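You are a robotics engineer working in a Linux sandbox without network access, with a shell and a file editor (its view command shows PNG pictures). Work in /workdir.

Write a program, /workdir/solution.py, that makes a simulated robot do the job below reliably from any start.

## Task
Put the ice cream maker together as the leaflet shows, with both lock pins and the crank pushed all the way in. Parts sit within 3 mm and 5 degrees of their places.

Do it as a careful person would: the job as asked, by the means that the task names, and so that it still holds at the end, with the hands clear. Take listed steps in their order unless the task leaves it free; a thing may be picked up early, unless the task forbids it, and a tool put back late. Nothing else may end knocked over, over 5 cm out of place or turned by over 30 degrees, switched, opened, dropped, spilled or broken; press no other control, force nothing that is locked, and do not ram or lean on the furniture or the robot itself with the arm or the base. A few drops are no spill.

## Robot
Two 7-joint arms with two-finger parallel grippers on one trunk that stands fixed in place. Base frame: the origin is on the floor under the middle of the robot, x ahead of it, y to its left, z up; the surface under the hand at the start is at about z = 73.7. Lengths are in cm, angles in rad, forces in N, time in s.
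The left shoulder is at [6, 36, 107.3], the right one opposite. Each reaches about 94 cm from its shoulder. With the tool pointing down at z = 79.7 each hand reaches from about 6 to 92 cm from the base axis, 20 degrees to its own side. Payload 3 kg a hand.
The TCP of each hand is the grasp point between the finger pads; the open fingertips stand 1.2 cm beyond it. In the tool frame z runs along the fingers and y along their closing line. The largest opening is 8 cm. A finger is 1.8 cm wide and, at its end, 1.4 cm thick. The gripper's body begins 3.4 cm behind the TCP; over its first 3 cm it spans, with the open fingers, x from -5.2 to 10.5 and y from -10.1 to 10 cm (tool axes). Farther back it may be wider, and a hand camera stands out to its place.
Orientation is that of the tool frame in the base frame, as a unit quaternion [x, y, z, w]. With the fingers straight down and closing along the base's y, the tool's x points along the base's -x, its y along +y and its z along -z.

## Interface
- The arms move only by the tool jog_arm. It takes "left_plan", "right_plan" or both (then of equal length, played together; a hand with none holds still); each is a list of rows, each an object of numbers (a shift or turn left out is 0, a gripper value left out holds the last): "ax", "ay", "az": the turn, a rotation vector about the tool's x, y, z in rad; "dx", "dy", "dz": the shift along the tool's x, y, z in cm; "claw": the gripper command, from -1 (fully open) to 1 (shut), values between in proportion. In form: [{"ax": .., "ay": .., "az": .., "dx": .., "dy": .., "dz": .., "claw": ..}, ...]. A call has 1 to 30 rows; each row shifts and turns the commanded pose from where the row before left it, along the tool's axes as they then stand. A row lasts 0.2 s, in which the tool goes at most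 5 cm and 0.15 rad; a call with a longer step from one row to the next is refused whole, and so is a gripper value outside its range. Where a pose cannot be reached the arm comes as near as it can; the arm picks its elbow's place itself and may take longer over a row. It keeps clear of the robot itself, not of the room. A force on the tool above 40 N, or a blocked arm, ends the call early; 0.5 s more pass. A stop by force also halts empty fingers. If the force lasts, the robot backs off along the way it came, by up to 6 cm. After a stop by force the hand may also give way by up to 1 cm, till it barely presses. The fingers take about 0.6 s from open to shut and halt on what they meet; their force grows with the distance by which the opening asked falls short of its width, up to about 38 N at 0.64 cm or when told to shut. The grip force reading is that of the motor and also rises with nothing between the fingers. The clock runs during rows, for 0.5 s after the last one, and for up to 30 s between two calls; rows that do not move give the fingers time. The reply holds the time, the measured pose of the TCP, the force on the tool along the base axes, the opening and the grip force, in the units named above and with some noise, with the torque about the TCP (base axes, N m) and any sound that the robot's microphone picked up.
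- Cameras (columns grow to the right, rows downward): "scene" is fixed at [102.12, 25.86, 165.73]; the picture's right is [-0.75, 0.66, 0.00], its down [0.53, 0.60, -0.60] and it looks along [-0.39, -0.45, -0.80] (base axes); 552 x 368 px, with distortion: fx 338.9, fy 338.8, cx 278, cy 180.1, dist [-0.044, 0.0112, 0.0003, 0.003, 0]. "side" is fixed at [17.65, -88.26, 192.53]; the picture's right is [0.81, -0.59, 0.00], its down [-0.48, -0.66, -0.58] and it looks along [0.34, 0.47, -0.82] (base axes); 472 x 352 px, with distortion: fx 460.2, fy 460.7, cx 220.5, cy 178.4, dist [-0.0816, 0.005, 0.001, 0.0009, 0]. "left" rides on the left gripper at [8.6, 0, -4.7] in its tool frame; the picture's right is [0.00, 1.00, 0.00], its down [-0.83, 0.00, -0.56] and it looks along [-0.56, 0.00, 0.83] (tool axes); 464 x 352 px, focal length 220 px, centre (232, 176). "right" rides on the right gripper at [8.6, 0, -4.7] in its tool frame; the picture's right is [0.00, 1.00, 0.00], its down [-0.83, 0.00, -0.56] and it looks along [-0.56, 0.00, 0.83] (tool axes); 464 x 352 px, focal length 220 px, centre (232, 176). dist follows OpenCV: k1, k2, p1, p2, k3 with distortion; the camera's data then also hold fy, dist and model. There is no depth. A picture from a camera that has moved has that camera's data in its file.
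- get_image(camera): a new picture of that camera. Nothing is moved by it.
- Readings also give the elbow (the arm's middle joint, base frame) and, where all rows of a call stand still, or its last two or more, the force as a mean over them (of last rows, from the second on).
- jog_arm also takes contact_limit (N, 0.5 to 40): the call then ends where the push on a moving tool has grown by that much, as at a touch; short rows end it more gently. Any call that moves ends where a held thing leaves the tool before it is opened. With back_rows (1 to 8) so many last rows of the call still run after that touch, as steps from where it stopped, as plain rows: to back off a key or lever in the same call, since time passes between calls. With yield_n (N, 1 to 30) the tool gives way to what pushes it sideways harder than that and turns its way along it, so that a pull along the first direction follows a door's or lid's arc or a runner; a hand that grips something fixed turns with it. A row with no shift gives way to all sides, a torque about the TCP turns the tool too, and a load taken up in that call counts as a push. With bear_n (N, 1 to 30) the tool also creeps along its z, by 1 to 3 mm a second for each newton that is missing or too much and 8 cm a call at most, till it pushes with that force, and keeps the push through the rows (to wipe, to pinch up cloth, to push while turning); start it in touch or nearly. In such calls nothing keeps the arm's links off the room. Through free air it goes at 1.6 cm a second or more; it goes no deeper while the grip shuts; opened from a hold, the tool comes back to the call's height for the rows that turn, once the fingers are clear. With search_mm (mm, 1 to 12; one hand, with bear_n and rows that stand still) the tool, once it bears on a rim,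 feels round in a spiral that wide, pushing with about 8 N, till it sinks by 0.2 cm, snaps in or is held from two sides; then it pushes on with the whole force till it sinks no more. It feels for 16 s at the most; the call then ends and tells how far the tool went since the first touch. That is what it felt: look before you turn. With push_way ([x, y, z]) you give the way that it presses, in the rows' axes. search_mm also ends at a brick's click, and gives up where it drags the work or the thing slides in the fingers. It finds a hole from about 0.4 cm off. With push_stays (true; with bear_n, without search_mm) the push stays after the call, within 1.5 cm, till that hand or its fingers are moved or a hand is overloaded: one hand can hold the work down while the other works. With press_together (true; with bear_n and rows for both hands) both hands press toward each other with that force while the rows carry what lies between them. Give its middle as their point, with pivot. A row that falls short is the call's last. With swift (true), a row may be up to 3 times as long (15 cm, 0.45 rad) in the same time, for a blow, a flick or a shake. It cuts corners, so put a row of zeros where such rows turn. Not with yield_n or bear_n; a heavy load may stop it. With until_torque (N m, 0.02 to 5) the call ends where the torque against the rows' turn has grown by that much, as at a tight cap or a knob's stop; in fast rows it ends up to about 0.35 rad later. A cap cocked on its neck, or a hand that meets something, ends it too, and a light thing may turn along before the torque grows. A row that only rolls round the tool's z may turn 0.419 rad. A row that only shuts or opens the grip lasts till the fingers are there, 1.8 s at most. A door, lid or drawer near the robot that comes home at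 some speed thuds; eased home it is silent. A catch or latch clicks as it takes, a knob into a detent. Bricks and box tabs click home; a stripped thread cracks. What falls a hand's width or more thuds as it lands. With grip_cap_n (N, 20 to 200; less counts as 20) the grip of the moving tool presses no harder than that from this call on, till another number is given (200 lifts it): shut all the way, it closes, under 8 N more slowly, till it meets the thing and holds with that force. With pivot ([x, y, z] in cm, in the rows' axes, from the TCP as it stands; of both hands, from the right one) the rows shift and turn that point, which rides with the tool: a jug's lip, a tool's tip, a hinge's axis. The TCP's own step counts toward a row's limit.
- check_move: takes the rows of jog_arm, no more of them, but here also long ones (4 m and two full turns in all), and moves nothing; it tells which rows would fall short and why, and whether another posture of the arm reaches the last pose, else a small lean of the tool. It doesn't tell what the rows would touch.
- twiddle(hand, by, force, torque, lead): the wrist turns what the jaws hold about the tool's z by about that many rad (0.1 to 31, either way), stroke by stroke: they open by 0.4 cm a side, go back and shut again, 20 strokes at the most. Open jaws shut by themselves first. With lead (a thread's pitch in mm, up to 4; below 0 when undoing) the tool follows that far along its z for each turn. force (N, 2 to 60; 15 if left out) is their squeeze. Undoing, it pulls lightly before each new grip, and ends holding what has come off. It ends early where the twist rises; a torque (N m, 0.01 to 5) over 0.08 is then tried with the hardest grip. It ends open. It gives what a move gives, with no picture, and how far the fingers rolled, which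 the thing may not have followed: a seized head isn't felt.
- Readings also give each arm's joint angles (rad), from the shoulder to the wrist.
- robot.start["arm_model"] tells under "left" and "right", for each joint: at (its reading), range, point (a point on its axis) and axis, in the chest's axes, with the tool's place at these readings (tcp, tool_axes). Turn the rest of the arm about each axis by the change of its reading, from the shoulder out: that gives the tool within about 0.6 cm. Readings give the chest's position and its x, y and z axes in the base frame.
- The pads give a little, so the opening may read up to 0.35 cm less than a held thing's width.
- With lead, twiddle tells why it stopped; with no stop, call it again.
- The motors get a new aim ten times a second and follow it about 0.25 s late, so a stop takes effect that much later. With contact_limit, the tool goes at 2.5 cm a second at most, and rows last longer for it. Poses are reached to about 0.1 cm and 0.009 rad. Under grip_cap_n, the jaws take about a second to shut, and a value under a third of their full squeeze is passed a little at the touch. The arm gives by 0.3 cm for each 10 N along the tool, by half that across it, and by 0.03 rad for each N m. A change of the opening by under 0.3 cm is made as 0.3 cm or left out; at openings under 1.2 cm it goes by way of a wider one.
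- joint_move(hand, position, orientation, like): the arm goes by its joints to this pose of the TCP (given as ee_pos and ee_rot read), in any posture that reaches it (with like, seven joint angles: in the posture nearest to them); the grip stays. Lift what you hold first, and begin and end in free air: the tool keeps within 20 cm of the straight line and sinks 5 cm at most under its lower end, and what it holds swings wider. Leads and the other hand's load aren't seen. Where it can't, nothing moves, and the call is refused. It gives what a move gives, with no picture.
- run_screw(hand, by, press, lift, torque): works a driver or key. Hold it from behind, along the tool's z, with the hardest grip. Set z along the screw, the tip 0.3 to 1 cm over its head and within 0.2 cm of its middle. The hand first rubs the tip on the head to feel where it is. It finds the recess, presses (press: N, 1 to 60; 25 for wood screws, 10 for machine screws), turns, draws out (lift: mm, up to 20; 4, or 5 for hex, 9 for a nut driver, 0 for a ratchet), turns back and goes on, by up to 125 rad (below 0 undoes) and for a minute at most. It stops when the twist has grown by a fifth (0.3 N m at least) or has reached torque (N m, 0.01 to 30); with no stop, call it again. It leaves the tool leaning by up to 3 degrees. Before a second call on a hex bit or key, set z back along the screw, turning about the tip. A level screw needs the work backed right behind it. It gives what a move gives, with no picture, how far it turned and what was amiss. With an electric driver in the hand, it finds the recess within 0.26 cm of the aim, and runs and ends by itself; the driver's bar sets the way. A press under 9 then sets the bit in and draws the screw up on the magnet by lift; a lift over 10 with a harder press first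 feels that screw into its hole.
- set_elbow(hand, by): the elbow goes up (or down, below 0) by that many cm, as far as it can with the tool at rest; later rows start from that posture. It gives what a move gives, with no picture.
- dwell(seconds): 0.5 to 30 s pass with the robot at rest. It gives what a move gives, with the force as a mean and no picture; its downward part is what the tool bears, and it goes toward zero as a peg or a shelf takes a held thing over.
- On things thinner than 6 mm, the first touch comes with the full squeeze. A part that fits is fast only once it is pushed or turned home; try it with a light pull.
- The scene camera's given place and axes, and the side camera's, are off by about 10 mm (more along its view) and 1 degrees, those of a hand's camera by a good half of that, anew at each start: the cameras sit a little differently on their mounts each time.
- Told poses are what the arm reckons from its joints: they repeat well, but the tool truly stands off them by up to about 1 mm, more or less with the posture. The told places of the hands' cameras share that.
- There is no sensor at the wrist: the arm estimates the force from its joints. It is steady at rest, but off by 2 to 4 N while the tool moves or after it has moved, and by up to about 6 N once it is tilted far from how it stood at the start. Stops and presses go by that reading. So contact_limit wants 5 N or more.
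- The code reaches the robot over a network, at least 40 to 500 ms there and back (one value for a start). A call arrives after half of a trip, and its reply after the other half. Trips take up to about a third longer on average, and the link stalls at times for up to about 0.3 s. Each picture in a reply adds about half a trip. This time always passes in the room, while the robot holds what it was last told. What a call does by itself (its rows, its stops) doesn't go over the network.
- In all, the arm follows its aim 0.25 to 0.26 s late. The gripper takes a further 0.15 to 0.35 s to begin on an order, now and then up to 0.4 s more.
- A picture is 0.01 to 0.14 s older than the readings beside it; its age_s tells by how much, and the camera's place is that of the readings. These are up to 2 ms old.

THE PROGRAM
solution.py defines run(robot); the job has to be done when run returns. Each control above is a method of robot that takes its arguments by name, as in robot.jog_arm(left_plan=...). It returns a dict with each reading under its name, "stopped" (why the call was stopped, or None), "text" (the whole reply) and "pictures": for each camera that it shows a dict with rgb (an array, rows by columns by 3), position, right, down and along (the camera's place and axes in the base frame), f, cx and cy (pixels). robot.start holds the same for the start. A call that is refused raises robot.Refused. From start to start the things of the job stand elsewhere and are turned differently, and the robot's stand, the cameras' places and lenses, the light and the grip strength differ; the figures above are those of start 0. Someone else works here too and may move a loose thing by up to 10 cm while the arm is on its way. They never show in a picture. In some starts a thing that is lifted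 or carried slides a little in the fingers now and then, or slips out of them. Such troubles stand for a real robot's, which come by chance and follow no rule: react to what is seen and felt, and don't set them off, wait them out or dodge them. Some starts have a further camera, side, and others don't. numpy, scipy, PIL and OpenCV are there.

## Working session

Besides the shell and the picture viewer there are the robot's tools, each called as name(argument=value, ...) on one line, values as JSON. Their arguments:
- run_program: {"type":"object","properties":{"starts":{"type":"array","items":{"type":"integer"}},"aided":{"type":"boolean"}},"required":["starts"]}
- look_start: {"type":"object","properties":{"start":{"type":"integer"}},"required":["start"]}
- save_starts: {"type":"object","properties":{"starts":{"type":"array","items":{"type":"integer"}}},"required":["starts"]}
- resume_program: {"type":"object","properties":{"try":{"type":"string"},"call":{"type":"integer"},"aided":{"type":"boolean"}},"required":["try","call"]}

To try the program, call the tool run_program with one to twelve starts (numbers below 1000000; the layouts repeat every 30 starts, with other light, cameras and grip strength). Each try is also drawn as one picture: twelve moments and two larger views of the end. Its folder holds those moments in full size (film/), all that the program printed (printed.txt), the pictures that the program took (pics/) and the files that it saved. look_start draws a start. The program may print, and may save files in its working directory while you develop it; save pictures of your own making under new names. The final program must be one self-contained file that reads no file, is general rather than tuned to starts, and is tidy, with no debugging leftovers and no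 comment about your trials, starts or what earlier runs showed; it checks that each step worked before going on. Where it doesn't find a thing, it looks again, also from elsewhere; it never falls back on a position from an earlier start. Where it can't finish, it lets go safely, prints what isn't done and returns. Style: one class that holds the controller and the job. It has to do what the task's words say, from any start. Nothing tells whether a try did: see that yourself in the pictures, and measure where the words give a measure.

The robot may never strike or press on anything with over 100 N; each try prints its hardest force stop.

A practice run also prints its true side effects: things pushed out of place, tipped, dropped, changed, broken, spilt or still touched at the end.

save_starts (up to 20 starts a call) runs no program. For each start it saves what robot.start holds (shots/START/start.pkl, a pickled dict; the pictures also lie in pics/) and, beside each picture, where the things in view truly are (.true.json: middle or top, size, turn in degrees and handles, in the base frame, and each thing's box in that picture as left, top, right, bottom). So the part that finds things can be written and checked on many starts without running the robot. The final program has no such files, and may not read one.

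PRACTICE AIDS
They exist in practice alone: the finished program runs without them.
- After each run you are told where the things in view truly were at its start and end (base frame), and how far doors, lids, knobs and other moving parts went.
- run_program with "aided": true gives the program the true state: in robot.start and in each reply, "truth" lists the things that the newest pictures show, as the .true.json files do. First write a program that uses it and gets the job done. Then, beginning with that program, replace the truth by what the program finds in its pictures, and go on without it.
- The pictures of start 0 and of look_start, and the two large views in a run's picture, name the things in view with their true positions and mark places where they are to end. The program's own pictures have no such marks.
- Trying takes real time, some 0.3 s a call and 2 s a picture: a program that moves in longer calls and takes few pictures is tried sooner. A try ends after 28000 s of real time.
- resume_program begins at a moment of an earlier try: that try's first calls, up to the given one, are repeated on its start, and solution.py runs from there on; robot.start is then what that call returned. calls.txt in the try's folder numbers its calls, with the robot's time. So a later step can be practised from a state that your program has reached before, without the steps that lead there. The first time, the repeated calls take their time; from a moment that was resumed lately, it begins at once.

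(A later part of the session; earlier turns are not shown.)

```bash
cd /workdir && sed -n 1,380p src/5_job.py
```

```text
class Assembler:
    """Drives the two arms and does the leaflet's steps. A RuntimeError tells of a mishap to recover from."""

    def __init__(self, robot):
        self.robot = robot
        self.readings = robot.start
        self.shoulders = {hand: np.add(robot.start["chest position"], robot.start["arm_model"][hand]["point"][0])
                          for hand in SIDE}
        self.corrections = {hand: SAME for hand in SIDE}
        self.table = 74.0
        self.poses = {}
        self.clutter = np.zeros((0, 3))
        self.racks = np.zeros((0, 3))
        self.held = None
        self.done = []

    # ------------------------------------------------------------ moving

    def tool(self, hand):
        pose = shift(*self.readings[f"{hand}_ee_pos"])
        pose[:3, :3] = Rotation.from_quat(self.readings[f"{hand}_ee_rot"]).as_matrix()
        return pose

    def opening(self, hand):
        return self.readings[f"{hand}_grip_width"]

    def force(self, hand):
        return np.array(self.readings[f"{hand}_wrist_force"])

    def posture(self, hand, tools):
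        """The tool's lean as a rotation vector, its yaw, its roll from the middle of its range, and the wrist."""
        axis, place = tools[..., :3, 2], tools[..., :3, 3]
        lean = unit(np.cross(axis, UP)) * np.arctan2(norm(axis[..., :2], axis=-1), -axis[..., 2])[..., None]
        middle = heading(np.moveaxis(place - self.shoulders[hand], -1, 0)) - 45 * SIDE[hand]
        roll = wrap(heading([tools[..., 1, 1] - tools[..., 0, 0], -tools[..., 1, 0] - tools[..., 0, 1]]) - middle)
        flange = place - 20.7 * axis
        wrist = flange + 8.8 * unit(np.cross(np.cross(axis, self.shoulders[hand] - flange), axis))
        return lean, middle + roll, roll, wrist

    def line(self, hand, start, end, shares):
        """Poses on the straight way between two, rolling the way round that the wrist can go."""
        (lean, lean_end), (yaw, yaw_end), *_ = self.posture(hand, np.array([start, end]))
        return [shift(*(start + k * (end - start))[:3, 3]) @ turn(lean + k * (lean_end - lean))
                @ pointing(yaw + k * (yaw_end - yaw)) for k in shares]

    def rows(self, hand, path):
        steps = [inv(a) @ b for a, b in zip([self.tool(hand), *path], path)]
        return [dict(zip(("dx", "dy", "dz", "ax", "ay", "az"), map(float, [*s[:3, 3], *rotvec(s)]))) for s in steps]

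    def play(self, hand, rows, **options):
        """Runs rows; tells whether a touch that was asked for ended them."""
        for first in range(0, len(rows), 30):
            self.readings = self.robot.jog_arm(**{f"{hand}_plan": rows[first:first + 30]}, **options)
            if self.held and self.opening(self.held.hand) < self.held.width / 2:
                raise RuntimeError(f"the {self.held.name} slipped out of the fingers")
            if self.readings["stopped"]:
                if "contact_limit" in options:
                    return True
                raise RuntimeError(f"the {hand} arm was stopped: {self.readings['stopped']}")
        return False

    def move(self, hand, *targets, pace=4.5):
        """Goes through the targets in eased straight legs, at most pace cm a row."""
        path, start = [], self.tool(hand)
        for end in targets:
            lean, yaw, *_ = self.posture(hand, np.array([start, end]))
            swing = norm(lean[1] - lean[0]) + np.radians(abs(yaw[1] - yaw[0]))
            count = int(1.5 * max(norm((end - start)[:3, 3]) / pace, swing / 0.14)) + 1
            shares = np.arange(1, count + 1) / count
            path += self.line(hand, start, end, shares ** 2 * (3 - 2 * shares))
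            start = end
        self.play(hand, self.rows(hand, path))
        if norm((self.tool(hand) - start)[:3, 3]) > 1.5:
            raise RuntimeError(f"the {hand} arm did not get where it should")

    def settle(self, hand, target):
        """Goes to a pose nearby and takes out the error of place that the joints' play leaves."""
        self.move(hand, target, pace=1)
        for _ in range(2):
            error = (target - self.tool(hand))[:3, 3]
            if norm(error) > 0.07:
                self.play(hand, self.rows(hand, [shift(*error) @ self.tool(hand)]))

    def feel(self, hand, way, limit, pace=0.3):
        """Goes straight by the vector way till the push has grown by limit; tells whether it has."""
        count = int(norm(way) / pace) + 1
        path = [shift(*way * k / count) @ self.tool(hand) for k in range(1, count + 1)]
        return self.play(hand, self.rows(hand, path), contact_limit=limit)

    def feel_round(self, hand, way, force):
        """Bears along the direction way and circles till the held part finds its hole."""
        self.readings = self.robot.jog_arm(**{f"{hand}_plan": [{"dz": 0.0}] * 10}, bear_n=force, search_mm=5,
                                           push_way=(way @ self.tool(hand)[:3, :3]).tolist())

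    def raised(self, hand, tool):
        """The pose, lifted till the hand and its load pass over all the parts."""
        points = [HAND_CORNERS, [1.5 * UP]]
        if self.held and self.held.hand == hand:
            points.append(transform(self.held.pose, SHAPES[kind_of(self.held.name)].cloud))
        lowest = transform(tool, np.concatenate(points))[:, 2].min()
        return shift(z=max(0, self.table + FREE_HEIGHT - lowest)) @ tool

    def travel(self, hand, target):
        """Goes up, over and down to a pose; beside the other hand the tool does not turn."""
        way, end = [self.raised(hand, self.tool(hand))], self.raised(hand, target)
        leaving, nearing = (norm((pose - self.tool(OTHER[hand]))[:2, 3]) < 22 for pose in (way[0], end))
        if leaving:
            way.append(shift(y=22 * SIDE[hand]) @ way[0])
        if nearing:
            way.append(shift(*(way[-1] - end)[:2, 3]) @ end)
        self.move(hand, *way, end, target, pace=3.5 if self.held else 4.8)

    def park(self, hand):
        """Takes a hand out of the other's way; a load stays over the table."""
        rest = shift(38, 42 * SIDE[hand], self.table + 38) @ DOWN
        if self.held and self.held.hand == hand:
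            reach = (self.middle(TRAY[hand]) - self.shoulders[hand])[:2] + [0, 5 * SIDE[hand]]
            spot = self.shoulders[hand][:2] + unit(reach) * min(norm(reach), 68)
            rest = self.raised(hand, shift(*spot) @ pointing(self.posture(hand, self.tool(hand))[1]))
        if norm((self.tool(hand) - rest)[:3, 3]) > 3:
            self.travel(hand, rest)

    def set_fingers(self, hand, opening):
        self.play(hand, [{"claw": float(np.clip(1 - opening / 4, -1, 1))}])

    # ------------------------------------------------------------ choosing poses

    def cloud(self, name, pose=None):
        return transform(self.poses[name] if pose is None else pose, SHAPES[kind_of(name)].cloud)

    def obstacles(self, *left_out):
        return np.concatenate([self.clutter] + [self.cloud(name) for name in self.poses if name not in left_out])

    def strain(self, hand, tools):
        """What each pose costs the arm in stretch, roll and lean; infinite beyond its reach."""
        lean, _, roll, wrist = self.posture(hand, np.array(tools))
        stretch = norm(wrist - self.shoulders[hand], axis=-1)
        cost = ((stretch - 63).clip(0) / 4) ** 3 + (roll / 115) ** 4 + (norm(lean, axis=-1) / 0.55) ** 2
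        return np.where((stretch < 71.75) & (abs(roll) < 152), cost, np.inf)

    def crowding(self, hand, tool, opening, others, own=np.zeros((0, 3))):
        """What a pose costs for want of room; infinite where hand or forearm would touch. The fingers may touch own."""
        everything = np.concatenate([others, own])
        everything = everything[norm(everything - tool[:3, 3], axis=1) < 45]
        wrist = self.posture(hand, tool)[3]
        along = unit(self.shoulders[hand] - wrist)
        forearm = norm(everything - wrist - ((everything - wrist) @ along).clip(0)[:, None] * along, axis=1)
        near = transform(inv(tool), others[norm(others - tool[:3, 3], axis=1) < 10])
        near[:, 1] = abs(near[:, 1]) - opening / 2 - FINGER_FLARE * (-0.3 - near[:, 2]).clip(0)
        room = min(box_distance(HAND_BOXES, transform(inv(tool), everything)) - 0.3, box_distance(FINGER_BOX, near) - 0.05,
                   transform(tool, HAND_CORNERS)[:, 2].min() - self.table - 1.2, forearm.min(initial=99) - 7)
        return 0.6 / (room + 0.25) if room > 0 else np.inf

    def rate(self, hand, tools, *room):
        return np.array([cost + self.crowding(hand, tool, *room) if cost < np.inf else cost
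                         for tool, cost in zip(tools, self.strain(hand, tools))])

    def reachable(self, hand, *targets):
        """Asks the arm whether it can travel to the first target and go on through the others."""
        start, end = self.raised(hand, self.tool(hand)), self.raised(hand, targets[0])
        rows = self.rows(hand, self.line(hand, start, end, np.linspace(0.1, 1, 8)) + list(targets))
        return "fall short" not in self.robot.check_move(**{f"{hand}_plan": rows})["text"]

    def cheapest(self, hand, tools, costs):
        """The number of the cheapest pose that the arm says it reaches, or None."""
        return next((i for i in np.argsort(costs)[:10] if costs[i] < np.inf and self.reachable(hand, tools[i])), None)

    def brace_costs(self, name, tool):
        """What each way to back the tub costs while the hand that pushes stands at tool."""
        job = STEPS[name]
        others = np.concatenate([self.obstacles("tub", name), transform(tool, HAND_CLOUD)])
        return self.rate(OTHER[job.hand], self.poses["tub"] @ job.braces, 0, others, self.cloud("tub"))

    def seatings(self, name, hand, in_hand, width):
        """The poses that the part may take in the tub, the tool's pose for each, and its cost."""
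        job, tub, others = STEPS[name], self.poses["tub"], self.obstacles(name)
        seats = [job.seat @ turn(job.way * np.radians(angle)) for angle in job.turns]
        tools = tub @ seats @ inv(in_hand)
        costs = np.concatenate([self.rate(hand, [tool], width + 0.8, others, self.cloud(name, tub @ seat))
                                for seat, tool in zip(seats, tools)])
        if job.braces:
            costs += [self.brace_costs(name, tool).min() if cost < np.inf and hand == job.hand else np.inf
                      for tool, cost in zip(tools, costs)]
        return seats, tools, costs

    def seat_costs(self, name, hand):
        """What each grip costs at the seat; where it does not serve there, what a fetch costs."""
        return np.array([min(FETCH, grip.cost + self.seatings(name, hand, inv(grip.pose), grip.width)[2].min())
                         if grip.cost < FETCH else grip.cost for grip in GRIPS[kind_of(name)]])

    def grip_costs(self, name, hand, pose, more=np.zeros((0, 3))):
        """What each grip costs on a part at a pose."""
        others, own = np.concatenate([self.obstacles(name), more]), self.cloud(name, pose)
        return np.concatenate([self.rate(hand, [pose @ grip.pose], grip.opening, others, own) for grip in GRIPS[kind_of(name)]])

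    def choose_grip(self, name, hand):
        choices, pose = GRIPS[kind_of(name)], self.poses[name]
        costs = self.grip_costs(name, hand, pose) + self.seat_costs(name, hand)
        best = self.cheapest(hand, [pose @ grip.pose for grip in choices], costs)
        return None if best is None else choices[best]

    def free_places(self, name):
        """Poses in which a part can lie on a tray or between the trays, clear of everything."""
        taken = cKDTree(np.concatenate([self.obstacles(name), self.racks])[:, :2])
        trays = np.concatenate([self.cloud(tray) for tray in TRAY.values()])[:, :2]
        dice = np.random.default_rng(0)
        spots = dice.uniform(trays.min(0), trays.max(0), (2000, 2))
        for spot, (rest, _) in product(spots[self.inside(spots, *TRAY.values()) > 6], RESTS[kind_of(name)]):
            on_tray = any(abs(transform(inv(self.poses[tray]), [*spot, self.table])).max() < 15 for tray in TRAY.values())
            pose = shift(*spot, self.table + 0.6 * on_tray) @ rz(dice.uniform(0, 360)) @ rest
            if taken.query(self.cloud(name, pose)[::5, :2])[0].min() > 1.5:
                yield pose

    # ------------------------------------------------------------ looking

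    def picture(self, hand):
        return make_view(self.robot.get_image(camera=hand)["pictures"][hand], self.opening(hand), self.corrections[hand])

    def middle(self, name):
        return transform(self.poses[name], SHAPES[kind_of(name)].middle)

    def screens(self, *left_out):
        """The triangles of the parts that stand about and may hide others."""
        return [transform(pose, SHAPES[kind_of(name)].triangles) for name, pose in self.poses.items()
                if name not in (*left_out, *TRAY.values(), self.held and self.held.name)]

    def look_at(self, hand, point, distance=26):
        """Two pictures of a point from the left and the right of the arm's line to it."""
        self.park(OTHER[hand])
        views, bearing = [], heading(point - self.shoulders[hand])
        for aside in (-25, 25):
            tools = [self.raised(hand, looking(point, bearing + aside, slant, distance * farther))
                     for slant, farther in ((25, 1), (35, 1), (42, 1.15), (48, 1.4), (55, 1.8))]
            self.travel(hand, tools[np.argmin(self.strain(hand, tools) + np.arange(5))])
            views.append(self.picture(hand))
        return views

    def refit(self, name, views, spread, starts=None, needed=0.24):
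        """Fits a thing from its last pose or from given ones, and keeps the result if the views confirm it."""
        shape, screens = SHAPES[kind_of(name)], self.screens(name)
        if name == "tub":
            spread = (*spread[:3], 0.002, 0.002, spread[5])
            if "frame" in self.done:
                shape, screens = SHAPES["framed tub"], self.screens("tub", "frame")
        fits = [fit(shape, start, views, shift(*transform(start, shape.middle)), spread, screens, 7 if len(views) < 3 else 5)
                for start in ([self.poses[name]] if starts is None else starts)]
        pose, share = max(fits, key=lambda result: result[1], default=(None, 0))
        if share > needed:
            self.place(name, pose)
        return share > needed

    def place(self, name, pose):
        """Notes a thing's pose; what sits in the tub goes with it."""
        if name == "tub":
            for part in self.riders():
                self.poses[part] = pose @ inv(self.poses["tub"]) @ self.poses[part]
        self.poses[name] = pose

    def riders(self):
        return [name for name in STEPS if name in self.poses and self.seat_error(name)[1] < 1.5]

    def seek(self, name, views, low=(35, -80), high=(105, 80)):
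        """Searches a patch of the table for a thing; one that was seen before may since have fallen over."""
        kind = kind_of(name)
        floor = self.table + (0 if kind in ("tub", "tray") else 0.45)
        rivals = [other for other in self.poses if other != name and (kind_of(other) == "tray") == (kind == "tray")]
        taken = cKDTree(np.concatenate([np.zeros((1, 3)), *map(self.cloud, rivals)]))
        starts = [pose for rest, period in RESTS[kind][:None if name in self.poses else 1]
                  for pose in search(SHAPES[kind], shift(z=floor) @ rest, period, views, low, high, 6)
                  if np.mean(taken.query(self.cloud(name, pose))[0] < 0.8) < 0.4
                  and not ("tub" in rivals and norm((pose - self.poses["tub"])[:2, 3]) < 7.5)]
        return self.refit(name, views, (0.5, 0.5, 0.5, 4, 4, 5), starts, 0.3)

    def face_label(self, views, before):
        """Turns the tub's pose end for end if its pale label, or else its pose before, speaks for that."""
        tub = self.poses["tub"]
        evidence = 3 * tub[:3, 0] @ before[:3, 0]
        for view, side in product(views, (1, -1)):
            spots = np.array([(x, y * side, z) for x, y in arc(7.4, range(-110, -69, 5)) for z in (5, 5.8, 6.6, 7.4)])
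            facing = (unit(transform(inv(tub), view.pose[:3, 3]) - spots) * unit(spots * [1, 1, 0])).sum(1)
            pixels = project(view, transform(tub, spots))[None]
            red, _, blue = sample(view.smooth, pixels)[0].T
            paleness = ramp(blue / (red + 5), 0.4, 0.7) - 0.5
            evidence += side * (sample(open_mask(view), pixels)[0] * ramp(facing, 0.2, 0.5) * paleness).sum()
        if evidence < 0:
            self.place("tub", tub @ rz(180))

    def locate(self, name, hand):
        """Looks for a thing where it was, then around there, then all over the table."""
        before, spread = self.poses[name], (0.5, 0.5, 0.25, 3, 3, 4)
        views = self.look_at(hand, self.middle(name), 30 if name == "tub" else 25)
        if self.refit(name, views, spread, needed=0.3):
            return
        if not self.seek(name, views, self.middle(name)[:2] - 15, self.middle(name)[:2] + 15):
            for eye, place in (("left", "tray 1"), ("left", "tub"), ("right", "tub"), ("right", "tray 2")):
                views += self.look_at(eye, self.middle(place), 42)
            if not self.seek(name, views):
                raise RuntimeError(f"the {name} is nowhere to be seen")
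        if name == "tub":
            self.face_label(views, before)
        if not self.refit(name, self.look_at(hand, self.middle(name)), spread):
            raise RuntimeError(f"a closer look does not confirm the {name}")

    def survey(self):
        """Calibrates both hand cameras on a round of views, and finds the table and all things in them."""
        views, spots = [], []
        for hand, side in SIDE.items():
            self.park(OTHER[hand])
            own = []
            for x, y, yaw, slant, distance, roll in ((66, 48, 15, 25, 46, 0), (70, 26, 50, 40, 48, -10),
                                                     (68, 24, -10, 10, 41, 0), (68, 14, -45, 17, 43, 65),
                                                     (72, 14, -75, 42, 50, 10), (74, 14, -15, 52, 47, -15),
                                                     (74, 2, -20, 36, 48, 15)):
                self.travel(hand, looking((x, y * side, self.table), yaw * side, slant, distance, roll * side))
                own.append(self.picture(hand))
            self.corrections[hand], seen = calibrate(own)
            for view in own:
                view.pose = view.told @ self.corrections[hand]
            views += own
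            spots.extend(seen)
        spots, levels = np.array(spots), self.table + np.arange(-5, 5, 0.05)
        votes = sum(np.exp(-((spots[:, 2:] - levels - floor) / 0.2) ** 2).sum(0) for floor in (0, 0.6))
        self.table = levels[votes.argmax()]
        for name in ("tub", "tray 1", "tray 2", "can", "dasher", "cover", "gear", "frame", "crank", "pin 1", "pin 2"):
            if not self.seek(name, views):
                for hand, side in SIDE.items():
                    views += self.look_at(hand, np.array([72, 32 * side, self.table]), 40)
                if not self.seek(name, views):
                    raise RuntimeError(f"the {name} is nowhere to be seen")
            self.table = self.poses["tub"][2, 3]
        self.face_label(views, 0 * SAME)
        self.poses["tray 1"], self.poses["tray 2"] = sorted((self.poses["tray 1"], self.poses["tray 2"]), key=lambda p: -p[1, 3])
        self.racks = np.concatenate([self.cloud(name) for name in ("dasher", "pin 1", "pin 2", "crank")])
        spots = spots[abs(spots[:, 2] - self.table - 20) < 17]
        spots = spots[cKDTree(self.obstacles("tray 1", "tray 2")).query(spots)[0] > 6]
        spots = spots[cKDTree(spots).query(spots, [12])[0][:, 0] < 3]
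        if len(spots) > 1:
            groups = fclusterdata(spots, 7, "distance")
            self.clutter = spots[groups == np.bincount(groups).argmax()]

    def see_held(self, guesses=()):
        """Measures how the held part sits in the fingers; gives the picture, with the part as a blind spot."""
        held, view = self.held, self.picture(self.held.hand)
        kind = kind_of(held.name)

        def best_fit(slides):
            return max((fit(SHAPES[kind], view.tool @ slide @ held.pose, [view], view.tool, (0.2, 0.1, 0.25, 1.5, 3, 2))
                        for slide in slides), key=lambda result: result[1])

        pose, share = best_fit([SAME])
        if kind == "pin" or share < 0.8 * held.share:
            # A pin is seen end on, where a wide search for its tilt would go astray.
            swings = [SAME] if kind == "pin" else [shift(x) @ ry(a) for x, a in product((-0.4, 0, 0.4), (-16, -8, 0, 8, 16))]
            rival, rival_share = best_fit([shift(z=z) @ swing for z, swing in product((-0.2, 0.2, 0.5), swings)] + list(guesses))
            if rival_share > 1.1 * share:
                pose, share = rival, rival_share
        held.pose, held.share = inv(view.tool) @ pose, share
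        view.blind = np.concatenate([view.blind, transform(pose, SHAPES[kind].triangles)])
        return view

    # ------------------------------------------------------------ the tub's place

    def inside(self, spots, *names):
        """How far each spot lies inside a band stretched round some things."""
        sides = ConvexHull(np.concatenate([self.cloud(name) for name in names])[:, :2]).equations
        return -(spots @ sides[:, :2].T + sides[:, 2]).max(1)

    def station_costs(self, tubs):
        """What the steps still to do cost the arms with the tub at each of these poses."""
        def best(hand, tools):
            return self.strain(hand, tubs[:, None] @ np.array(tools)).min(1).clip(0, 50)

        costs = [best("right", [STEPS["crank"].seat @ shift(z=-7.5) @ fork for fork in FORKS])]
        for name, job in STEPS.items():
            if name not in self.done and job.braces:
                grip = pointing(90, 20) if name != "crank" else shift(y=-1.75) @ pointing(90, 20)
                costs += [best(job.hand, [shift(*-job.way * back) @ job.seat @ grip]) for back in (0, job.run + 1)]
                costs.append(best(OTHER[job.hand], job.braces))
```

```bash
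cd /workdir && sed -n 380,740p src/5_job.py
```

```text
                costs.append(best(OTHER[job.hand], job.braces))
                costs.append(3 * (21 - norm((tubs - self.poses[name])[:, :2, 3], axis=1)).clip(0) * (name not in self.riders()))
            elif name not in self.done:
                costs.append(best(job.hand, [shift(z=28) @ pointing(a, p) for a, p in product((0, 180), (-15, 0, 15))]))
        return np.transpose(costs)

    def choose_station(self):
        """A free place and a turn for the tub where both arms work best, with a free straight way to it."""
        here = self.poses["tub"][:2, 3]
        spots = here + np.array(list(product(np.arange(-30, 12, 1.5), np.arange(-21, 22, 1.5))))
        low = cKDTree(self.obstacles("tub", *self.done)[:, :2])
        way = np.min([low.query(here + k * (spots - here))[0] for k in np.linspace(0, 1, 12)], axis=0)
        free = (self.inside(spots, *TRAY.values()) > 5.5) & (low.query(spots)[0] > 8.5) & (way >= min(7.8, low.query(here)[0] - 0.1))
        for name in STEPS:
            if name not in self.done:
                free &= norm(spots - self.poses[name][:2, 3], axis=1) > 18
        tubs = np.array([shift(*spot, self.table) @ rz(yaw) for spot in [here, *spots[free]] for yaw in range(-110, 31, 10)])
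        return tubs[np.argmin(self.station_costs(tubs).sum(1) + 0.05 * norm(tubs[:, :2, 3] - here, axis=1))]

    def slide_tub(self, goal):
        """Slides and turns the tub toward a pose, as far as one hold goes."""
        def way(grip, part):
            tub = self.poses["tub"]
            angle = wrap(heading(goal[:, 0]) - heading(tub[:, 0])) * part
            return [shift(*k * (goal - tub)[:2, 3]) @ tub @ rz(k * angle) @ grip.pose for k in np.linspace(0, 1, 7)]

        holds = GRIPS["framed tub" if "frame" in self.done else "tub"]
        own, others, options = self.cloud("tub"), self.obstacles("tub", "frame"), []
        for hand, grip, part in product(SIDE, holds, (1, 0.5, 0)):
            tools = way(grip, part)
            cost = self.strain(hand, tools).max() + 20 * (1 - part) + grip.pose[2, 3]
            if cost < np.inf:
                cost += max(self.crowding(hand, tools[0], grip.opening, others, own),
                            *(self.crowding(hand, tool, grip.opening, self.obstacles("tub", *self.done)) for tool in tools))
                options.append((cost, hand, grip, part))
        for cost, hand, grip, part in sorted(options, key=lambda option: option[0])[:12]:
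            self.park(OTHER[hand])
            if cost < np.inf and self.reachable(hand, *way(grip, part)):
                break
        else:
            raise RuntimeError("there is no hold to move the tub by")
        self.take_hold("tub", hand, grip)
        tools = way(grip, part)
        path = [pose for a, b in zip(tools, tools[1:]) for pose in self.line(hand, a, b, np.linspace(0.2, 1, 5))]
        self.play(hand, self.rows(hand, path))
        self.place("tub", self.tool(hand) @ inv(grip.pose))
        self.set_fingers(hand, grip.opening)
        self.locate("tub", hand)

    def arrange_tub(self):
        """Brings the tub to where both hands reach all that is left to do."""
        for _ in range(4):
            goal = self.choose_station()
            now, then = self.station_costs(np.array([self.poses["tub"], goal]))
            if now.max() < then.max() + (4 if self.done else 2):
                return
            self.slide_tub(goal)

    # ------------------------------------------------------------ handling parts

    def take_hold(self, name, hand, grip, stand_off=5):
        """Comes near, makes sure that the thing is still there, and shuts the fingers on it."""
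        self.set_fingers(hand, grip.opening)
        self.travel(hand, self.raised(hand, self.poses[name] @ grip.pose @ shift(z=-stand_off)))
        for approach in (self.move, self.settle):
            if not self.refit(name, [self.picture(hand)], (0.4, 0.4, 0.08, 0.5, 0.5, 3)):
                raise RuntimeError(f"the {name} is no longer where it was")
            tool = self.poses[name] @ grip.pose
            approach(hand, tool @ shift(z=-4))
        if self.feel(hand, (tool - self.tool(hand))[:3, 3], 7):
            if norm((tool - self.tool(hand))[:3, 3]) > 0.5:
                tips = [(0, side * (grip.opening / 2 + 0.7), 1.2) for side in (1, -1)]
                self.clutter = np.concatenate([self.clutter, transform(self.tool(hand), tips)])
                raise RuntimeError(f"the fingers met something on the way to the {name}")
            self.move(hand, self.tool(hand) @ shift(z=-0.15))
        self.set_fingers(hand, 0)
        if not -0.2 - 0.15 * grip.width < self.opening(hand) - grip.width < 0.4 + 0.1 * grip.width:
            self.set_fingers(hand, grip.opening)
            raise RuntimeError(f"the fingers did not get the {name}")
        return SimpleNamespace(name=name, hand=hand, pose=inv(self.tool(hand)) @ self.poses[name], width=self.opening(hand),
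                               share=0.6, fetched=grip.cost >= FETCH)

    def pick(self, name):
        for hand in (STEPS[name].hand, OTHER[STEPS[name].hand]):
            self.park(OTHER[hand])
            grip = self.choose_grip(name, hand)
            if grip:
                break
        else:
            raise RuntimeError(f"no hand can get at the {name}")
        self.held = self.take_hold(name, hand, grip)
        self.move(hand, shift(z=3) @ self.tool(hand), pace=1)
        self.move(hand, self.raised(hand, self.tool(hand)), pace=3.5)
        centring = shift(*-transform(self.held.pose, grip.pose[2, 3] * UP))
        self.see_held([guess @ centring for guess in grip.guesses])

    def release(self, back=0 * UP):
        """Opens the fingers a little and draws them off the part."""
        held, self.held = self.held, None
        self.poses[held.name] = self.tool(held.hand) @ held.pose
        self.set_fingers(held.hand, held.width + 1.0)
        self.move(held.hand, shift(*back) @ self.tool(held.hand) @ shift(z=-4), pace=1.5)

    def set_down(self):
        """Puts the held part on the free spot from which it is best taken anew, or else back where it was."""
        name, hand, in_hand = self.held.name, self.held.hand, self.held.pose
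        self.park(OTHER[hand])
        taker, others = STEPS[name].hand, self.obstacles(name)
        places = np.array([self.poses[name], *(self.free_places(name) if name != "dasher" else [])])
        tools = places @ inv(in_hand)
        costs = self.rate(hand, tools, self.held.width + 1, others) + 100 * (np.arange(len(places)) == 0)
        onward = self.seat_costs(name, taker)
        handy = self.strain(taker, [shift(*place[:3, 3]) @ DOWN for place in places]) < 1
        for i in np.flatnonzero(handy & (costs < 100))[:25]:
            costs[i] += min(0, (self.grip_costs(name, taker, places[i]) + onward).min() - 50)
        best = self.cheapest(hand, tools, costs)
        if best is None:
            raise RuntimeError(f"there is no place to put the {name} down")
        self.travel(hand, shift(z=5) @ tools[best])
        self.see_held()
        self.settle(hand, shift(z=5) @ places[best] @ inv(self.held.pose))
        self.feel(hand, -6.5 * UP, 7, 0.25)
        self.release()

    def hand_over(self):
        """Lets the other hand take the held part by a grip that serves at the seat; tells whether there was one."""
        name, giver, taker = self.held.name, self.held.hand, OTHER[self.held.hand]
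        spot = shift(*self.poses["tub"][:3, 3] + [0, 0, 36])
        offers = [spot @ rz(-SIDE[giver] * way) @ pointing(0, lean) @ rz(roll)
                  for way, lean, roll in product((45, 70, 95), (45, 65), range(0, 360, 45))]
        onward = self.seat_costs(name, taker)
        onward[onward >= FETCH] = np.inf
        takes = [self.grip_costs(name, taker, offer @ self.held.pose, transform(offer, HAND_CLOUD)) + onward for offer in offers]
        self.park(taker)
        best = self.cheapest(giver, offers, self.strain(giver, offers) + np.min(takes, axis=1))
        if best is None:
            return False
        self.travel(giver, offers[best])
        self.see_held()
        origin, self.poses[name] = self.poses[name], self.tool(giver) @ self.held.pose
        try:
            held = self.take_hold(name, taker, GRIPS[kind_of(name)][takes[best].argmin()], 12)
            self.release()
        finally:
            self.poses[name] = origin
        self.held = held
        self.park(giver)
        self.see_held()
        return True

    def aim(self, name, seat):
        """Measures the part and the tub in the same pictures, and lines the part up just short of its way in."""
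        job, hand = STEPS[name], self.held.hand

        def ready(back):
            return self.poses["tub"] @ shift(*-job.way * (job.run + back)) @ seat @ inv(self.held.pose)

        views = []
        for aside in (-4, 4):
            tool = shift(z=4) @ ready(1.5) @ shift(y=aside)
            tools = [shift(*nearer * unit((self.shoulders[hand] - tool[:3, 3])[:2])) @ tool for nearer in (0, 3, 6)]
            tool = tools[np.argmin(self.strain(hand, tools) + [0, 3, 6])]
            (self.move if views else self.travel)(hand, tool)
            views.append(self.see_held())
        if not self.refit("tub", views, (0.4, 0.4, 0.1, 0.2, 0.2, 3)):
            raise RuntimeError("the tub is no longer where it was")
        self.move(hand, ready(0.8), pace=2)
        self.see_held()
        self.settle(hand, ready(0.5))

    def short_by(self, name):
        """How far the held part still has to go to its seat."""
        job = STEPS[name]
        return (job.seat - inv(self.poses["tub"]) @ self.tool(self.held.hand) @ self.held.pose)[:3, 3] @ job.way

    def lower_in(self, name, seat):
        hand = self.held.hand
        self.aim(name, seat)
        if self.short_by(name) < 6 or not self.feel(hand, -UP * (self.short_by(name) - 2.5), 8, 0.5):
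            self.settle(hand, self.poses["tub"] @ shift(z=self.short_by(name)) @ seat @ inv(self.held.pose))
            if not self.feel(hand, -UP * (self.short_by(name) + 0.8), 9, 0.2):
                raise RuntimeError(f"the {name} meets no seat")
        if self.short_by(name) > 0.3:
            self.feel_round(hand, -UP, 12)
        if self.short_by(name) > 1.0:
            raise RuntimeError(f"the {name} does not go in")
        self.release()

    def brace(self, name, pushing):
        """Sets the other hand's fingertips behind the tub, in line with a push by the tool at the pose pushing."""
        job = STEPS[name]
        hand = OTHER[job.hand]
        self.park(job.hand)
        best = self.cheapest(hand, self.poses["tub"] @ job.braces, self.brace_costs(name, pushing))
        if best is None:
            raise RuntimeError("the other hand cannot get behind the tub")
        self.set_fingers(hand, 0)
        self.travel(hand, self.poses["tub"] @ shift(*job.way * 1.5 + 3 * UP) @ job.braces[best])
        if not self.refit("tub", [self.picture(hand)], (0.3, 0.3, 0.05, 0, 0, 2)):
            raise RuntimeError("the tub is no longer where it was")
        self.move(hand, self.poses["tub"] @ shift(*job.way) @ job.braces[best], pace=2)
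        self.settle(hand, self.poses["tub"] @ job.braces[best])

    def push_home(self, name, distance):
        """Pushes over the distance against the fit's drag, on till the stop is felt, and eases off again."""
        job = STEPS[name]
        way, before = self.poses["tub"][:3, :3] @ job.way, self.force(job.hand)
        if not self.feel(job.hand, way * distance, 24, 0.25):
            self.feel(job.hand, way * 3, 12, 0.12)
        back = np.clip(0.06 * (before - self.force(job.hand)) @ way, 0, 1.5)
        self.move(job.hand, shift(*-way * back) @ self.tool(job.hand), pace=0.4)

    def unbrace(self, name):
        job = STEPS[name]
        hand = OTHER[job.hand]
        self.move(hand, shift(*self.poses["tub"][:3, :3] @ job.way * 1.5) @ self.tool(hand), pace=0.6)

    def push_in(self, name, seat):
        job, hand = STEPS[name], self.held.hand
        self.brace(name, self.poses["tub"] @ seat @ inv(self.held.pose))
        self.aim(name, seat)
        way = self.poses["tub"][:3, :3] @ job.way
        if self.feel(hand, way * 2, 16, 0.12):
            self.move(hand, shift(*-way * 2) @ self.tool(hand), pace=0.5)
            raise RuntimeError(f"the {name} missed its hole")
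        self.push_home(name, self.short_by(name))
        self.unbrace(name)
        self.release(-way)

    def press_in(self, name):
        """Pushes a pin or the crank that sticks out, with the shut fingertips."""
        job, short = STEPS[name], self.seat_error(name)[0]
        tools = self.poses["tub"] @ job.seat @ job.presses
        best = self.cheapest(job.hand, tools, self.rate(job.hand, tools, 0, self.obstacles(name), self.cloud(name)))
        if best is None:
            raise RuntimeError(f"the hand cannot get at the {name}")
        self.brace(name, tools[best])
        self.set_fingers(job.hand, 0)
        start = self.poses["tub"] @ shift(*-job.way * (short + 1)) @ job.seat @ job.presses[best]
        self.travel(job.hand, start)
        self.push_home(name, short + 1)
        self.move(job.hand, start, pace=0.6)
        self.unbrace(name)

    def seat_error(self, name):
        """How far a part stands short of its seat and beside it, and by what angle its axis is off."""
        job = STEPS[name]
        pose = inv(job.seat) @ inv(self.poses["tub"]) @ self.poses[name]
        centre = job.way * (SHAPES[kind_of(name)].middle @ job.way)
        gap = centre - transform(pose, centre)
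        return gap @ job.way, norm(np.cross(gap, job.way)), between(pose[:3, :3] @ job.way, job.way)

    def is_seated(self, name):
        short, beside, angle = self.seat_error(name)
        return -0.6 < short < 0.35 and beside < 0.5 and angle < 5

    def inspect(self, name, hand):
        """Looks at the tub and the part just put there; tells whether it sits in its seat."""
        job = STEPS[name]
        views = self.look_at(hand, transform(self.poses["tub"], job.seat[:3, 3] * [0.5, 0.5, 0] + 13 * UP), 22)
        if not self.refit("tub", views, (0.5, 0.5, 0.1, 0, 0, 4)):
            raise RuntimeError("the tub is no longer where it was")
        seat = self.poses["tub"] @ job.seat
        starts = [self.poses[name], shift(*(seat - self.poses[name])[:3, 3]) @ self.poses[name]]
        if job.braces:
            swings = range(-96, 97, 6) if name == "crank" else (0,)
            starts += [seat @ shift(*-job.way * short) @ rx(angle) for short, angle in product((0, 0.8), swings)]
        return self.refit(name, views, (0.3, 0.3, 0.3, 2, 2, 3), starts) and self.is_seated(name)

    def hang_crank(self):
        """Leads the crank's handle to the bottom, as the leaflet shows it."""
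        job = STEPS["crank"]
        hand, hub = job.hand, self.poses["tub"] @ job.seat
        angle = np.degrees(rotvec(inv(hub) @ self.poses["crank"])[0])
        if abs(angle) < 2.5:
            return
        arcs = [hub @ rx(a) @ shift(z=-7.5) @ rx(-a) for a in np.linspace(angle, 0, 5)]
        tools = arcs[-1] @ np.array(FORKS)
        best = self.cheapest(hand, tools, self.rate(hand, tools, 4, self.obstacles("crank"), self.cloud("crank", hub)))
        if best is None:
            raise RuntimeError("the hand cannot get at the crank's handle")
        self.set_fingers(hand, 4)
        self.travel(hand, arcs[0] @ FORKS[best] @ shift(z=-4))
        self.feel(hand, (arcs[0] @ FORKS[best] - self.tool(hand))[:3, 3], 7)
        self.set_fingers(hand, 2.4)
        self.move(hand, *(pose @ FORKS[best] for pose in arcs[1:]), pace=0.6)
        self.settle(hand, tools[best])
        self.set_fingers(hand, 4)
        self.move(hand, self.tool(hand) @ shift(z=-4), pace=1.5)
        self.inspect("crank", hand)

    def recover(self):
        """Notes a part that was lost or has shifted badly, and lifts both hands clear."""
        held = self.held
        if held and self.opening(held.hand) < 0.15:
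            self.poses[held.name], self.held = shift(*self.tool(held.hand)[:2, 3], self.table + 0.6), None
        elif held and (self.opening(held.hand) < held.width / 2 or held.share < 0.15):
            held.width, held.fetched = self.opening(held.hand), True
        for hand in SIDE:
            self.move(hand, self.raised(hand, self.tool(hand)), pace=2)

    def choose_seat(self):
        """The pose in the tub that the held part is best brought to, or None if it has to be taken anew."""
        held = self.held
        seats, tools, costs = self.seatings(held.name, held.hand, held.pose, held.width)
        best = None if held.fetched else self.cheapest(held.hand, tools, costs)
        return None if best is None else seats[best]

    def attempt(self, name):
        """Takes a part a stage further; tells whether it then sits in its seat."""
        job = STEPS[name]
        if not self.held:
            self.arrange_tub()
            self.locate(name, job.hand)
            if job.braces and name in self.riders():
                self.press_in(name)
                return self.inspect(name, job.hand)
            if self.is_seated(name):
                return True
            self.pick(name)
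        seat = self.choose_seat()
        if seat is None and name in ("dasher", "frame") and self.hand_over():
            seat = self.choose_seat()
        if seat is None:
            self.set_down()
            return False
        hand = self.held.hand
        (self.push_in if job.braces else self.lower_in)(name, seat)
        return self.inspect(name, hand)

    def install(self, name):
        for retry in range(6):
            try:
                if retry:
                    self.locate("tub", OTHER[self.held.hand] if self.held else STEPS[name].hand)
                if self.attempt(name):
                    self.done.append(name)
                    return
            except (RuntimeError, self.robot.Refused) as mishap:
                print(f"{name}: {mishap}")
                self.recover()
        raise RuntimeError(f"the {name} could not be fitted")

    def run(self):
        try:
            self.survey()
            for name in STEPS:
                self.install(name)
            self.hang_crank()
        except (RuntimeError, self.robot.Refused) as mishap:
            print(f"Stopped: {mishap}. Not done: {', '.join(name for name in STEPS if name not in self.done)}")
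        for hand in SIDE:
            self.park(hand)


def run(robot):
    Assembler(robot).run()
```

```bash
cd /workdir && cat dev/hooks.py dev/plan.py dev/tr.py dev/lib.py dev/ed.py dev/build.sh dev/lg.sh dev/show.py
```

```text
# ================= development logging (not part of the final program)
import pickle, time, traceback, sys
np.set_printoptions(suppress=True, precision=2, linewidth=220)
LOG = []; VIEWS = []; FITS = []; STATE = SimpleNamespace(truth=None, n=0, job=None, last={})
TN = {'ice cream tub': 'tub', 'cream can': 'can', 'dasher': 'dasher', 'can cover': 'cover', 'drive gear': 'gear', 'gear frame': 'frame', 'can tray': 'tray', 'gear tray': 'tray', 'lock pin': 'pin', 'hand crank': 'crank'}
def log(*a): LOG.append(f'[{STATE.n}] ' + ' '.join(map(str, a)))
class Spy:
    def __init__(s, r): s.r = r; s.start = r.start; s.Refused = r.Refused
    def __getattr__(s, k):
        def f(**kw):
            o = getattr(s.r, k)(**kw); STATE.n += 1
            STATE.truth = o.get('truth') or STATE.truth
            extra = [l[:260] for l in o['text'].split('\n') if not l.startswith(('left_', 'right_', 'clock', 'chest', 'left joints allow', 'right joints allow', 'every row', 'stops so far'))]
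            if k == 'jog_arm':
                h = 'left' if 'left_plan' in kw else 'right'; rows = kw[h + '_plan']
                who = '>'.join(f.name for f in traceback.extract_stack()[-7:-1] if f.name not in ('play', 'w', 'run', 'install', 'attempt'))
                log('   .', h[0], who, len(rows), 't', o['clock'], np.array(o[h + '_ee_pos']), 'F', np.array(o[h + '_wrist_force']).round(), 'w', o[h + '_grip_width'], o[h + '_grip_force'],
                    {a: b for a, b in kw.items() if 'plan' not in a} or '', f"Fo {np.round(o[OTHER[h] + '_wrist_force'])} {o[OTHER[h] + '_ee_pos']}" if 'push' in who and 'aim' not in who and '>brace' not in who else '', ('!! ' + ' | '.join(extra)) if extra else '')
            elif k != 'get_image' and extra: log('   .', k, extra)
            return o
        return f
_mv = make_view
def make_view(picture, opening, correction=SAME):
    v = _mv(picture, opening, correction); v.id = len(VIEWS); v.truth = STATE.truth; v.name = str(STATE.n); VIEWS.append(v); return v
def versus(kind, pose, truth):
    c = transform(pose, SHAPES[kind].middle); ts = [t for t in truth or [] if TN.get(t['name']) == kind]
    if not ts: return f'at {c}'
    t = min(ts, key=lambda t: norm(c - t['centre']))
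    return f"err {c - t['centre']} yaw {wrap(heading(pose[:, 0]) - t['yaw']):.1f} tilt {between(pose[:3, 2], UP):.1f}/{t['tilt']}"
_fit = fit
def fit(shape, pose, views, axes, spread, blind=(), reach=8):
    r = _fit(shape, pose, views, axes, spread, blind, reach); k = next(k for k in SHAPES if SHAPES[k] is shape)
    FITS.append(dict(n=STATE.n, kind=k, pose=pose, views=[v.id for v in views], axes=axes, spread=spread, reach=reach, out=r, world=dict(STATE.job.poses), held=STATE.job.held and STATE.job.held.name, by='fit_from' if any(sys._getframe(i).f_code.co_name == 'best_fit' for i in (1, 2)) else 'refit')); return r
def hook(name, after=None, before=None):
    f = getattr(Assembler, name)
    def w(s, *a, **kw):
        n = len(FITS)
        if before: log(before(s, *a))
        r = f(s, *a, **kw)
        if after: log(after(s, r, FITS[n:], *a))
        return r
    setattr(Assembler, name, w)
def fits_line(fs):
    if not fs: return 'no candidates'
    b = max(fs, key=lambda f: f['out'][1])
    return f"{b['kind']} n={len(fs)} v={len(b['views'])} share {b['out'][1]:.2f} moved {norm((b['out'][0] - b['pose'])[:3, 3]):.2f} " + versus(b['kind'], b['out'][0], sum([VIEWS[i].truth or [] for i in b['views'][::-1]], []))
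hook('refit', lambda s, r, fs, *a: f"  refit {'ok' if r else 'FAIL'} " + fits_line(fs))
hook('see_held', lambda s, r, fs, *a: '  held ' + fits_line(fs) + f' inhand {s.held.pose[:3, 3]}')
hook('choose_grip', lambda s, r, fs, n, h: f'  grip {n} {h} ' + ('None' if r is None else f'{r.pose[:3, 3]} lean {np.degrees(s.posture(h, s.poses[n] @ r.pose)[0]).round()} roll {s.posture(h, s.poses[n] @ r.pose)[2]:.0f} strain {s.strain(h, s.poses[n] @ r.pose):.1f}'))
hook('slide_tub', before=lambda s, g: f'SLIDE {s.poses["tub"][:2, 3]} {heading(s.poses["tub"][:, 0]):.0f} -> {g[:2, 3]} {heading(g[:, 0]):.0f} {s.station_costs(g[None])[0].round(1)}')
hook('hand_over', lambda s, r, fs: f'HANDOVER {r}', lambda s: 'HANDOVER')
hook('set_down', before=lambda s: 'SETDOWN')
hook('attempt', before=lambda s, n: f'ATTEMPT {n} t={s.readings["clock"]}')
hook('release', before=lambda s, *a: f'  release short {s.short_by(s.held.name):.2f}')
hook('inspect', lambda s, r, fs, n, h: f'INSPECT {n} {r} {np.array(s.seat_error(n))} {(inv(STEPS[n].seat) @ inv(s.poses["tub"]) @ s.poses[n])[:3, 3]}')
_print = print
def print(*a): log('PRINT', *a); _print(f'[{STATE.n}]', *a)
def run(robot):
    job = STATE.job = Assembler(Spy(robot)); t = time.process_time()
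    try: job.run()
    except Exception: _print(traceback.format_exc()[-450:])
    finally:
        _print('cpu', round(time.process_time() - t), 'pics', len(VIEWS), 'done', len(job.done))
        open('log.txt', 'w').write('\n'.join(LOG) + '\n')
        for v in VIEWS: v.smooth = None; v.blind = v.blind.astype('f4'); v.rgb = cv2.imencode('.png', v.rgb)[1]
        pickle.dump(dict(views=[vars(v) for v in VIEWS], fits=FITS, clutter=job.clutter, table=job.table), open('dump.pkl', 'wb'))
from lib import *
class R:
    start=pickle.load(open('/workdir/shots/0/start.pkl','rb')); Refused=KeyError
    def check_move(s,**k): return {'text':''}
def job_for(s):
    W=tr.layout(s); j=Assembler(R()); j.table=W['tub'][2,3]
    j.poses={{'tray0':'tray 1','tray1':'tray 2','pin0':'pin 1','pin1':'pin 2'}.get(k,k):v for k,v in W.items()}
    return j
if __name__=='__main__':
  for s in map(int,sys.argv[1:]):
    j=job_for(s); t=time.time(); g=j.choose_station()
    out=f'{s} {j.poses["tub"][:2,3]}->{g[:2,3]} {heading(g[:,0]):.0f} max {j.station_costs(g[None]).max():.1f}@{j.station_costs(g[None]).argmax()} |'
    j.poses['tub']=g
    for n,st in STEPS.items():
        gr=j.choose_grip(n,st.hand)
        if gr is None: out+=f' {n}:NONE'
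        else:
            T=j.poses[n]@gr.pose; c=j.seatings(n,st.hand,inv(gr.pose),gr.width)[2]
            out+=f' {n[:3]}:{np.degrees(norm(j.posture(st.hand,T)[0])):.0f}/{j.strain(st.hand,T):.0f}/{c.min():.0f}'
        j.poses[n]=g@st.seat; j.done.append(n)
    print(out,f'{time.time()-t:.0f}s',flush=True)
def job_at(run,n,done=0):
    d=load(run); f=[f for f in d.fits if f['n']>=n][0]; j=Assembler(R()); j.poses=dict(f['world']); j.table=d.table; j.clutter=d.clutter; j.done=list(STEPS)[:done]; j.d=d
    return j
def why(j,hand,T,opening,others,own):
    ev=np.concatenate([others,own]); L=transform(inv(T),ev); near=transform(inv(T),others); near[:,1]=abs(near[:,1])-opening/2-FINGER_FLARE*(-0.3-near[:,2]).clip(0)
    w=j.posture(hand,T)[3]; al=unit(j.shoulders[hand]-w); fo=norm(ev-w-((ev-w)@al).clip(0)[:,None]*al,axis=1).min()
    return f'strain {j.strain(hand,T):.1f} roll {j.posture(hand,T)[2]:.0f} stretch {norm(w-j.shoulders[hand]):.1f} boxes {np.round([box_distance(b[None],L) for b in HAND_BOXES],1)} fing {box_distance(FINGER_BOX,near):.2f} fore {fo:.0f} low {transform(T,HAND_CORNERS)[:,2].min()-j.table:.1f}'
import json,glob,pickle
def truth(s):
    d={}
    out=[]
    for f in sorted(glob.glob(f'/workdir/shots/{s}/pics/*.true.json')):
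        for t in json.load(open(f))['things']:
            k=(t['name'],tuple(t['centre']))
            if k not in d: d[k]=t; out.append(t)
    return out
import numpy as np
def P(t,dz=0):
    a=np.radians(t['yaw']);M=np.eye(4);M[:2,:2]=[[np.cos(a),-np.sin(a)],[np.sin(a),np.cos(a)]];M[:3,3]=*t['centre'][:2],t['foot_top_z'][0]+dz;return M
def TR(x=0,y=0,z=0):
    M=np.eye(4);M[:3,3]=x,y,z;return M
NAMES={'ice cream tub':'tub','cream can':'can','dasher':'dasher','can cover':'cover','drive gear':'gear','gear frame':'frame','can tray':'tray0','gear tray':'tray1'}
def poses(ts):
    W={};k=0
    for t in ts:
        if t['name'] in NAMES: W[NAMES[t['name']]]=P(t)
        if t['name']=='lock pin': W[f'pin{k}']=P(t)@TR(0,-0.8,0.8);k+=1
        if t['name']=='hand crank': W['crank']=P(t)@TR(1.4,3.85,1.0)@np.array([[1,0,0,0],[0,0,1,0],[0,-1,0,0],[0,0,0,1.]])
    return W
def layout(s):
    W=poses(truth(s%30));W0=poses(truth(0))
    for tr,p in(('tray0','dasher'),('tray1','crank')):
        W.setdefault(tr,W[p]@np.linalg.inv(W0[p])@W0[tr])
    return W
import sys,glob,json,pickle,time,os
sys.path.insert(0,'/workdir/dev')
for _f in sorted(glob.glob('/workdir/src/[0-9]_*.py')): exec(compile(open(_f).read(),_f,'exec'))
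import tr
np.set_printoptions(suppress=True,precision=2,linewidth=200)
def loadpic(f):
    c=json.load(open(f.replace('.png','.json'))); c['rgb']=cv2.imread(f)[:,:,::-1].copy(); return c
def runviews(run,h,skip0=False,n=99):
    fs=[f for f in sorted(glob.glob(f'/workdir/runs/{run}/pics/*{h}.png')) if not(skip0 and '/000_' in f)][:n]
    vs=[make_view(loadpic(f),8.0) for f in fs]
    cf=f'/workdir/tmp/cal2_{run}_{h}.pkl'
    if not os.path.exists(cf): pickle.dump(calibrate(vs),open(cf,'wb'))
    C,cloud=pickle.load(open(cf,'rb'))
    for v,f in zip(vs,fs): v.pose=v.told@C; v.name=os.path.basename(f)[:-4]
    return vs,cloud
def overlay(view,items,size=460,margin=12,blind=(),dots=True,gamma=1.3):
    P=[visible_marks(SHAPES[k],p,view.pose[:3,3],np.concatenate([view.blind,*blind]))[0] for k,p in items]
    uv=[project(view,p) for p in P]; a=np.concatenate(uv); a=a[in_picture(view,a,0)]
    if not len(a): return np.zeros((size,size,3),'u1')
    c=(a.min(0)+a.max(0))/2; w=(a.max(0)-a.min(0)).max()+2*margin; s=size/w
    A=np.array([[s,0,size/2-s*c[0]],[0,s,size/2-s*c[1]]])
    im=cv2.warpAffine(np.ascontiguousarray(view.rgb[:,:,::-1]),A,(size,size),flags=cv2.INTER_CUBIC)
    im=(255*(im/255)**(1/gamma)).astype('u1')
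    if dots:
        for u,col in zip(uv,[(255,255,0),(255,0,255),(0,255,255)]*9):
            for p in u@A[:,:2].T+A[:,2]:
                if abs(p).max()<5000: cv2.circle(im,tuple(np.round(p*16).astype(int)),12,col,-1,cv2.LINE_AA,4)
    cv2.putText(im,getattr(view,'name',''),(3,14),0,0.45,(0,255,255),1)
    return im
def sheet(ims,cols,out='/workdir/tmp/a.png'):
    ims=list(ims)
    while len(ims)%cols: ims.append(ims[0]*0)
    cv2.imwrite(out,np.vstack([np.hstack(ims[i:i+cols]) for i in range(0,len(ims),cols)]))
def kind(n): return n.rstrip('01')
def err(A,B):
    return np.r_[A[:3,3]-B[:3,3],np.degrees(rotvec(A@inv(B)))]
def closest(vs,k,p,n,maxd=45):
    m=transform(p,SHAPES[k].middle)
    ok=[v for v in vs if in_picture(v,project(v,transform(p,SHAPES[k].cloud))).mean()>0.9 and project(v,m)[1]<260 and norm(v.pose[:3,3]-m)<maxd]
    ok=sorted(ok,key=lambda v:norm(v.pose[:3,3]-m)); out=[]
    for v in ok:
        if all(norm(v.pose[:3,3]-o.pose[:3,3])>3 for o in out): out.append(v)
    return out[:n]
def logtruth(run):
    return tr.poses(list({(t['name'],tuple(t['centre'])):t for l in pickle.load(open(f'/workdir/runs/{run}/log.pkl','rb')) for t in l['truth']}.values()))
def load(run):
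    d=pickle.load(open(glob.glob(f'/workdir/runs/{run}*/dump.pkl')[0],'rb'))
    vs=[]
    for v in d['views']:
        v=SimpleNamespace(**v); v.rgb=cv2.imdecode(v.rgb,1); v.smooth=cv2.GaussianBlur(v.rgb.astype(np.float32),(0,0),0.6); vs.append(v)
    d['views']=vs
    return SimpleNamespace(**d)
def view_at(d,n): return next(v for v in d.views if int(v.name)>=n)
TN = {'ice cream tub': 'tub', 'cream can': 'can', 'dasher': 'dasher', 'can cover': 'cover', 'drive gear': 'gear', 'gear frame': 'frame', 'can tray': 'tray', 'gear tray': 'tray', 'lock pin': 'pin', 'hand crank': 'crank'}
def versus(kind,pose,views):
    c=transform(pose,SHAPES[kind].middle); ts=[t for v in views[::-1] for t in v.truth or [] if TN.get(t['name'])==kind]
    if not ts: return np.full(3,np.nan),None
    t=min(ts,key=lambda t:norm(c-t['centre'])); return c-t['centre'],t
def screens_of(f):
    if f['by']=='fit_from': return []
    mine=min([n for n in f['world'] if kind_of(n)==f['kind']],key=lambda n:norm((f['world'][n]-f['pose'])[:3,3]),default=None)
    return [transform(p,SHAPES[kind_of(n)].triangles) for n,p in f['world'].items() if n!=mine and n!=f['held'] and kind_of(n)!='tray']
def best_fits(d,k):
    g={}
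    for f in d.fits:
        if f['kind']==k: g.setdefault((f['n'],tuple(f['views']),tuple(f['spread'])),[]).append(f)
    return [(fs[0] if fs[0]['by']=='fit_from' else max(fs,key=lambda f:f['out'][1])) for fs in g.values()]
def replay(d,f,pose=None):
    vs=[d.views[i] for i in f['views']]
    p,s=fit(SHAPES[f['kind']],f['pose'] if pose is None else pose,vs,f['axes'],f['spread'],screens_of(f),f['reach'])
    return p,s,versus(f['kind'],p,vs)[0]
import glob
def rep(old,new,n=1):
    hits=[f for f in glob.glob('/workdir/src/*.py')+['/workdir/dev/hooks.py'] if old in open(f).read()]
    assert len(hits)==1,(len(hits),old)
    s=open(hits[0]).read(); assert s.count(old)==n,(s.count(old),old)
    open(hits[0],'w').write(s.replace(old,new))
def method(name,new):
    """replace a whole method of the class"""
    import re
    f='/workdir/src/5_job.py'; s=open(f).read()
    m=re.search(r'^    def %s\(.*?(?=^    def |^    # ---|^\ndef )'%name,s,re.S|re.M); assert m,name
    open(f,'w').write(s[:m.start()]+(new.strip('\n')+'\n\n' if new.strip() else '')+s[m.end():])
#!/bin/sh
cd /workdir; cat src/[0-9]_*.py "$@" > solution.py; python3 -c "import ast;ast.parse(open('solution.py').read())"; wc -l solution.py
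#!/bin/sh
# lg.sh run from to
awk -F'[][]' -v a=$2 -v b=$3 '$2>=a && $2<=b' /workdir/runs/$1*/log.txt | sed 's/!! stops so far: [0-9]*, the hardest at [0-9]* N//; s/(the readings are from after the stop); the commanded pose is now the measured one//; s/  */ /g; s/contact_limit/cl/' | cut -c1-${4:-220}
# show.py run:n[:kind] ...  overlay of the best fit at call n (last view)
from lib import *
ims=[];ds={}
for a in sys.argv[2:]:
    r,n,*k=a.split(':'); d=ds.get(r) or ds.setdefault(r,load(r))
    fs=[f for f in d.fits if f['n']==int(n) and (not k or f['kind']==k[0])]
    if k and k[0]=='raw':
        v=view_at(d,int(n)); im=cv2.copyMakeBorder(np.ascontiguousarray(v.rgb[:,2:462,::-1]),0,108,0,0,0); cv2.putText(im,v.name,(3,14),0,0.45,(0,255,255),1); ims.append(im); continue
    f=max(fs,key=lambda f:f['out'][1]); v=d.views[f['views'][int(k[1]) if len(k)>1 else -1]]
    ims.append(overlay(v,[(f['kind'],f['out'][0])],blind=screens_of(f),margin=25))
sheet(ims,int(sys.argv[1]))
```

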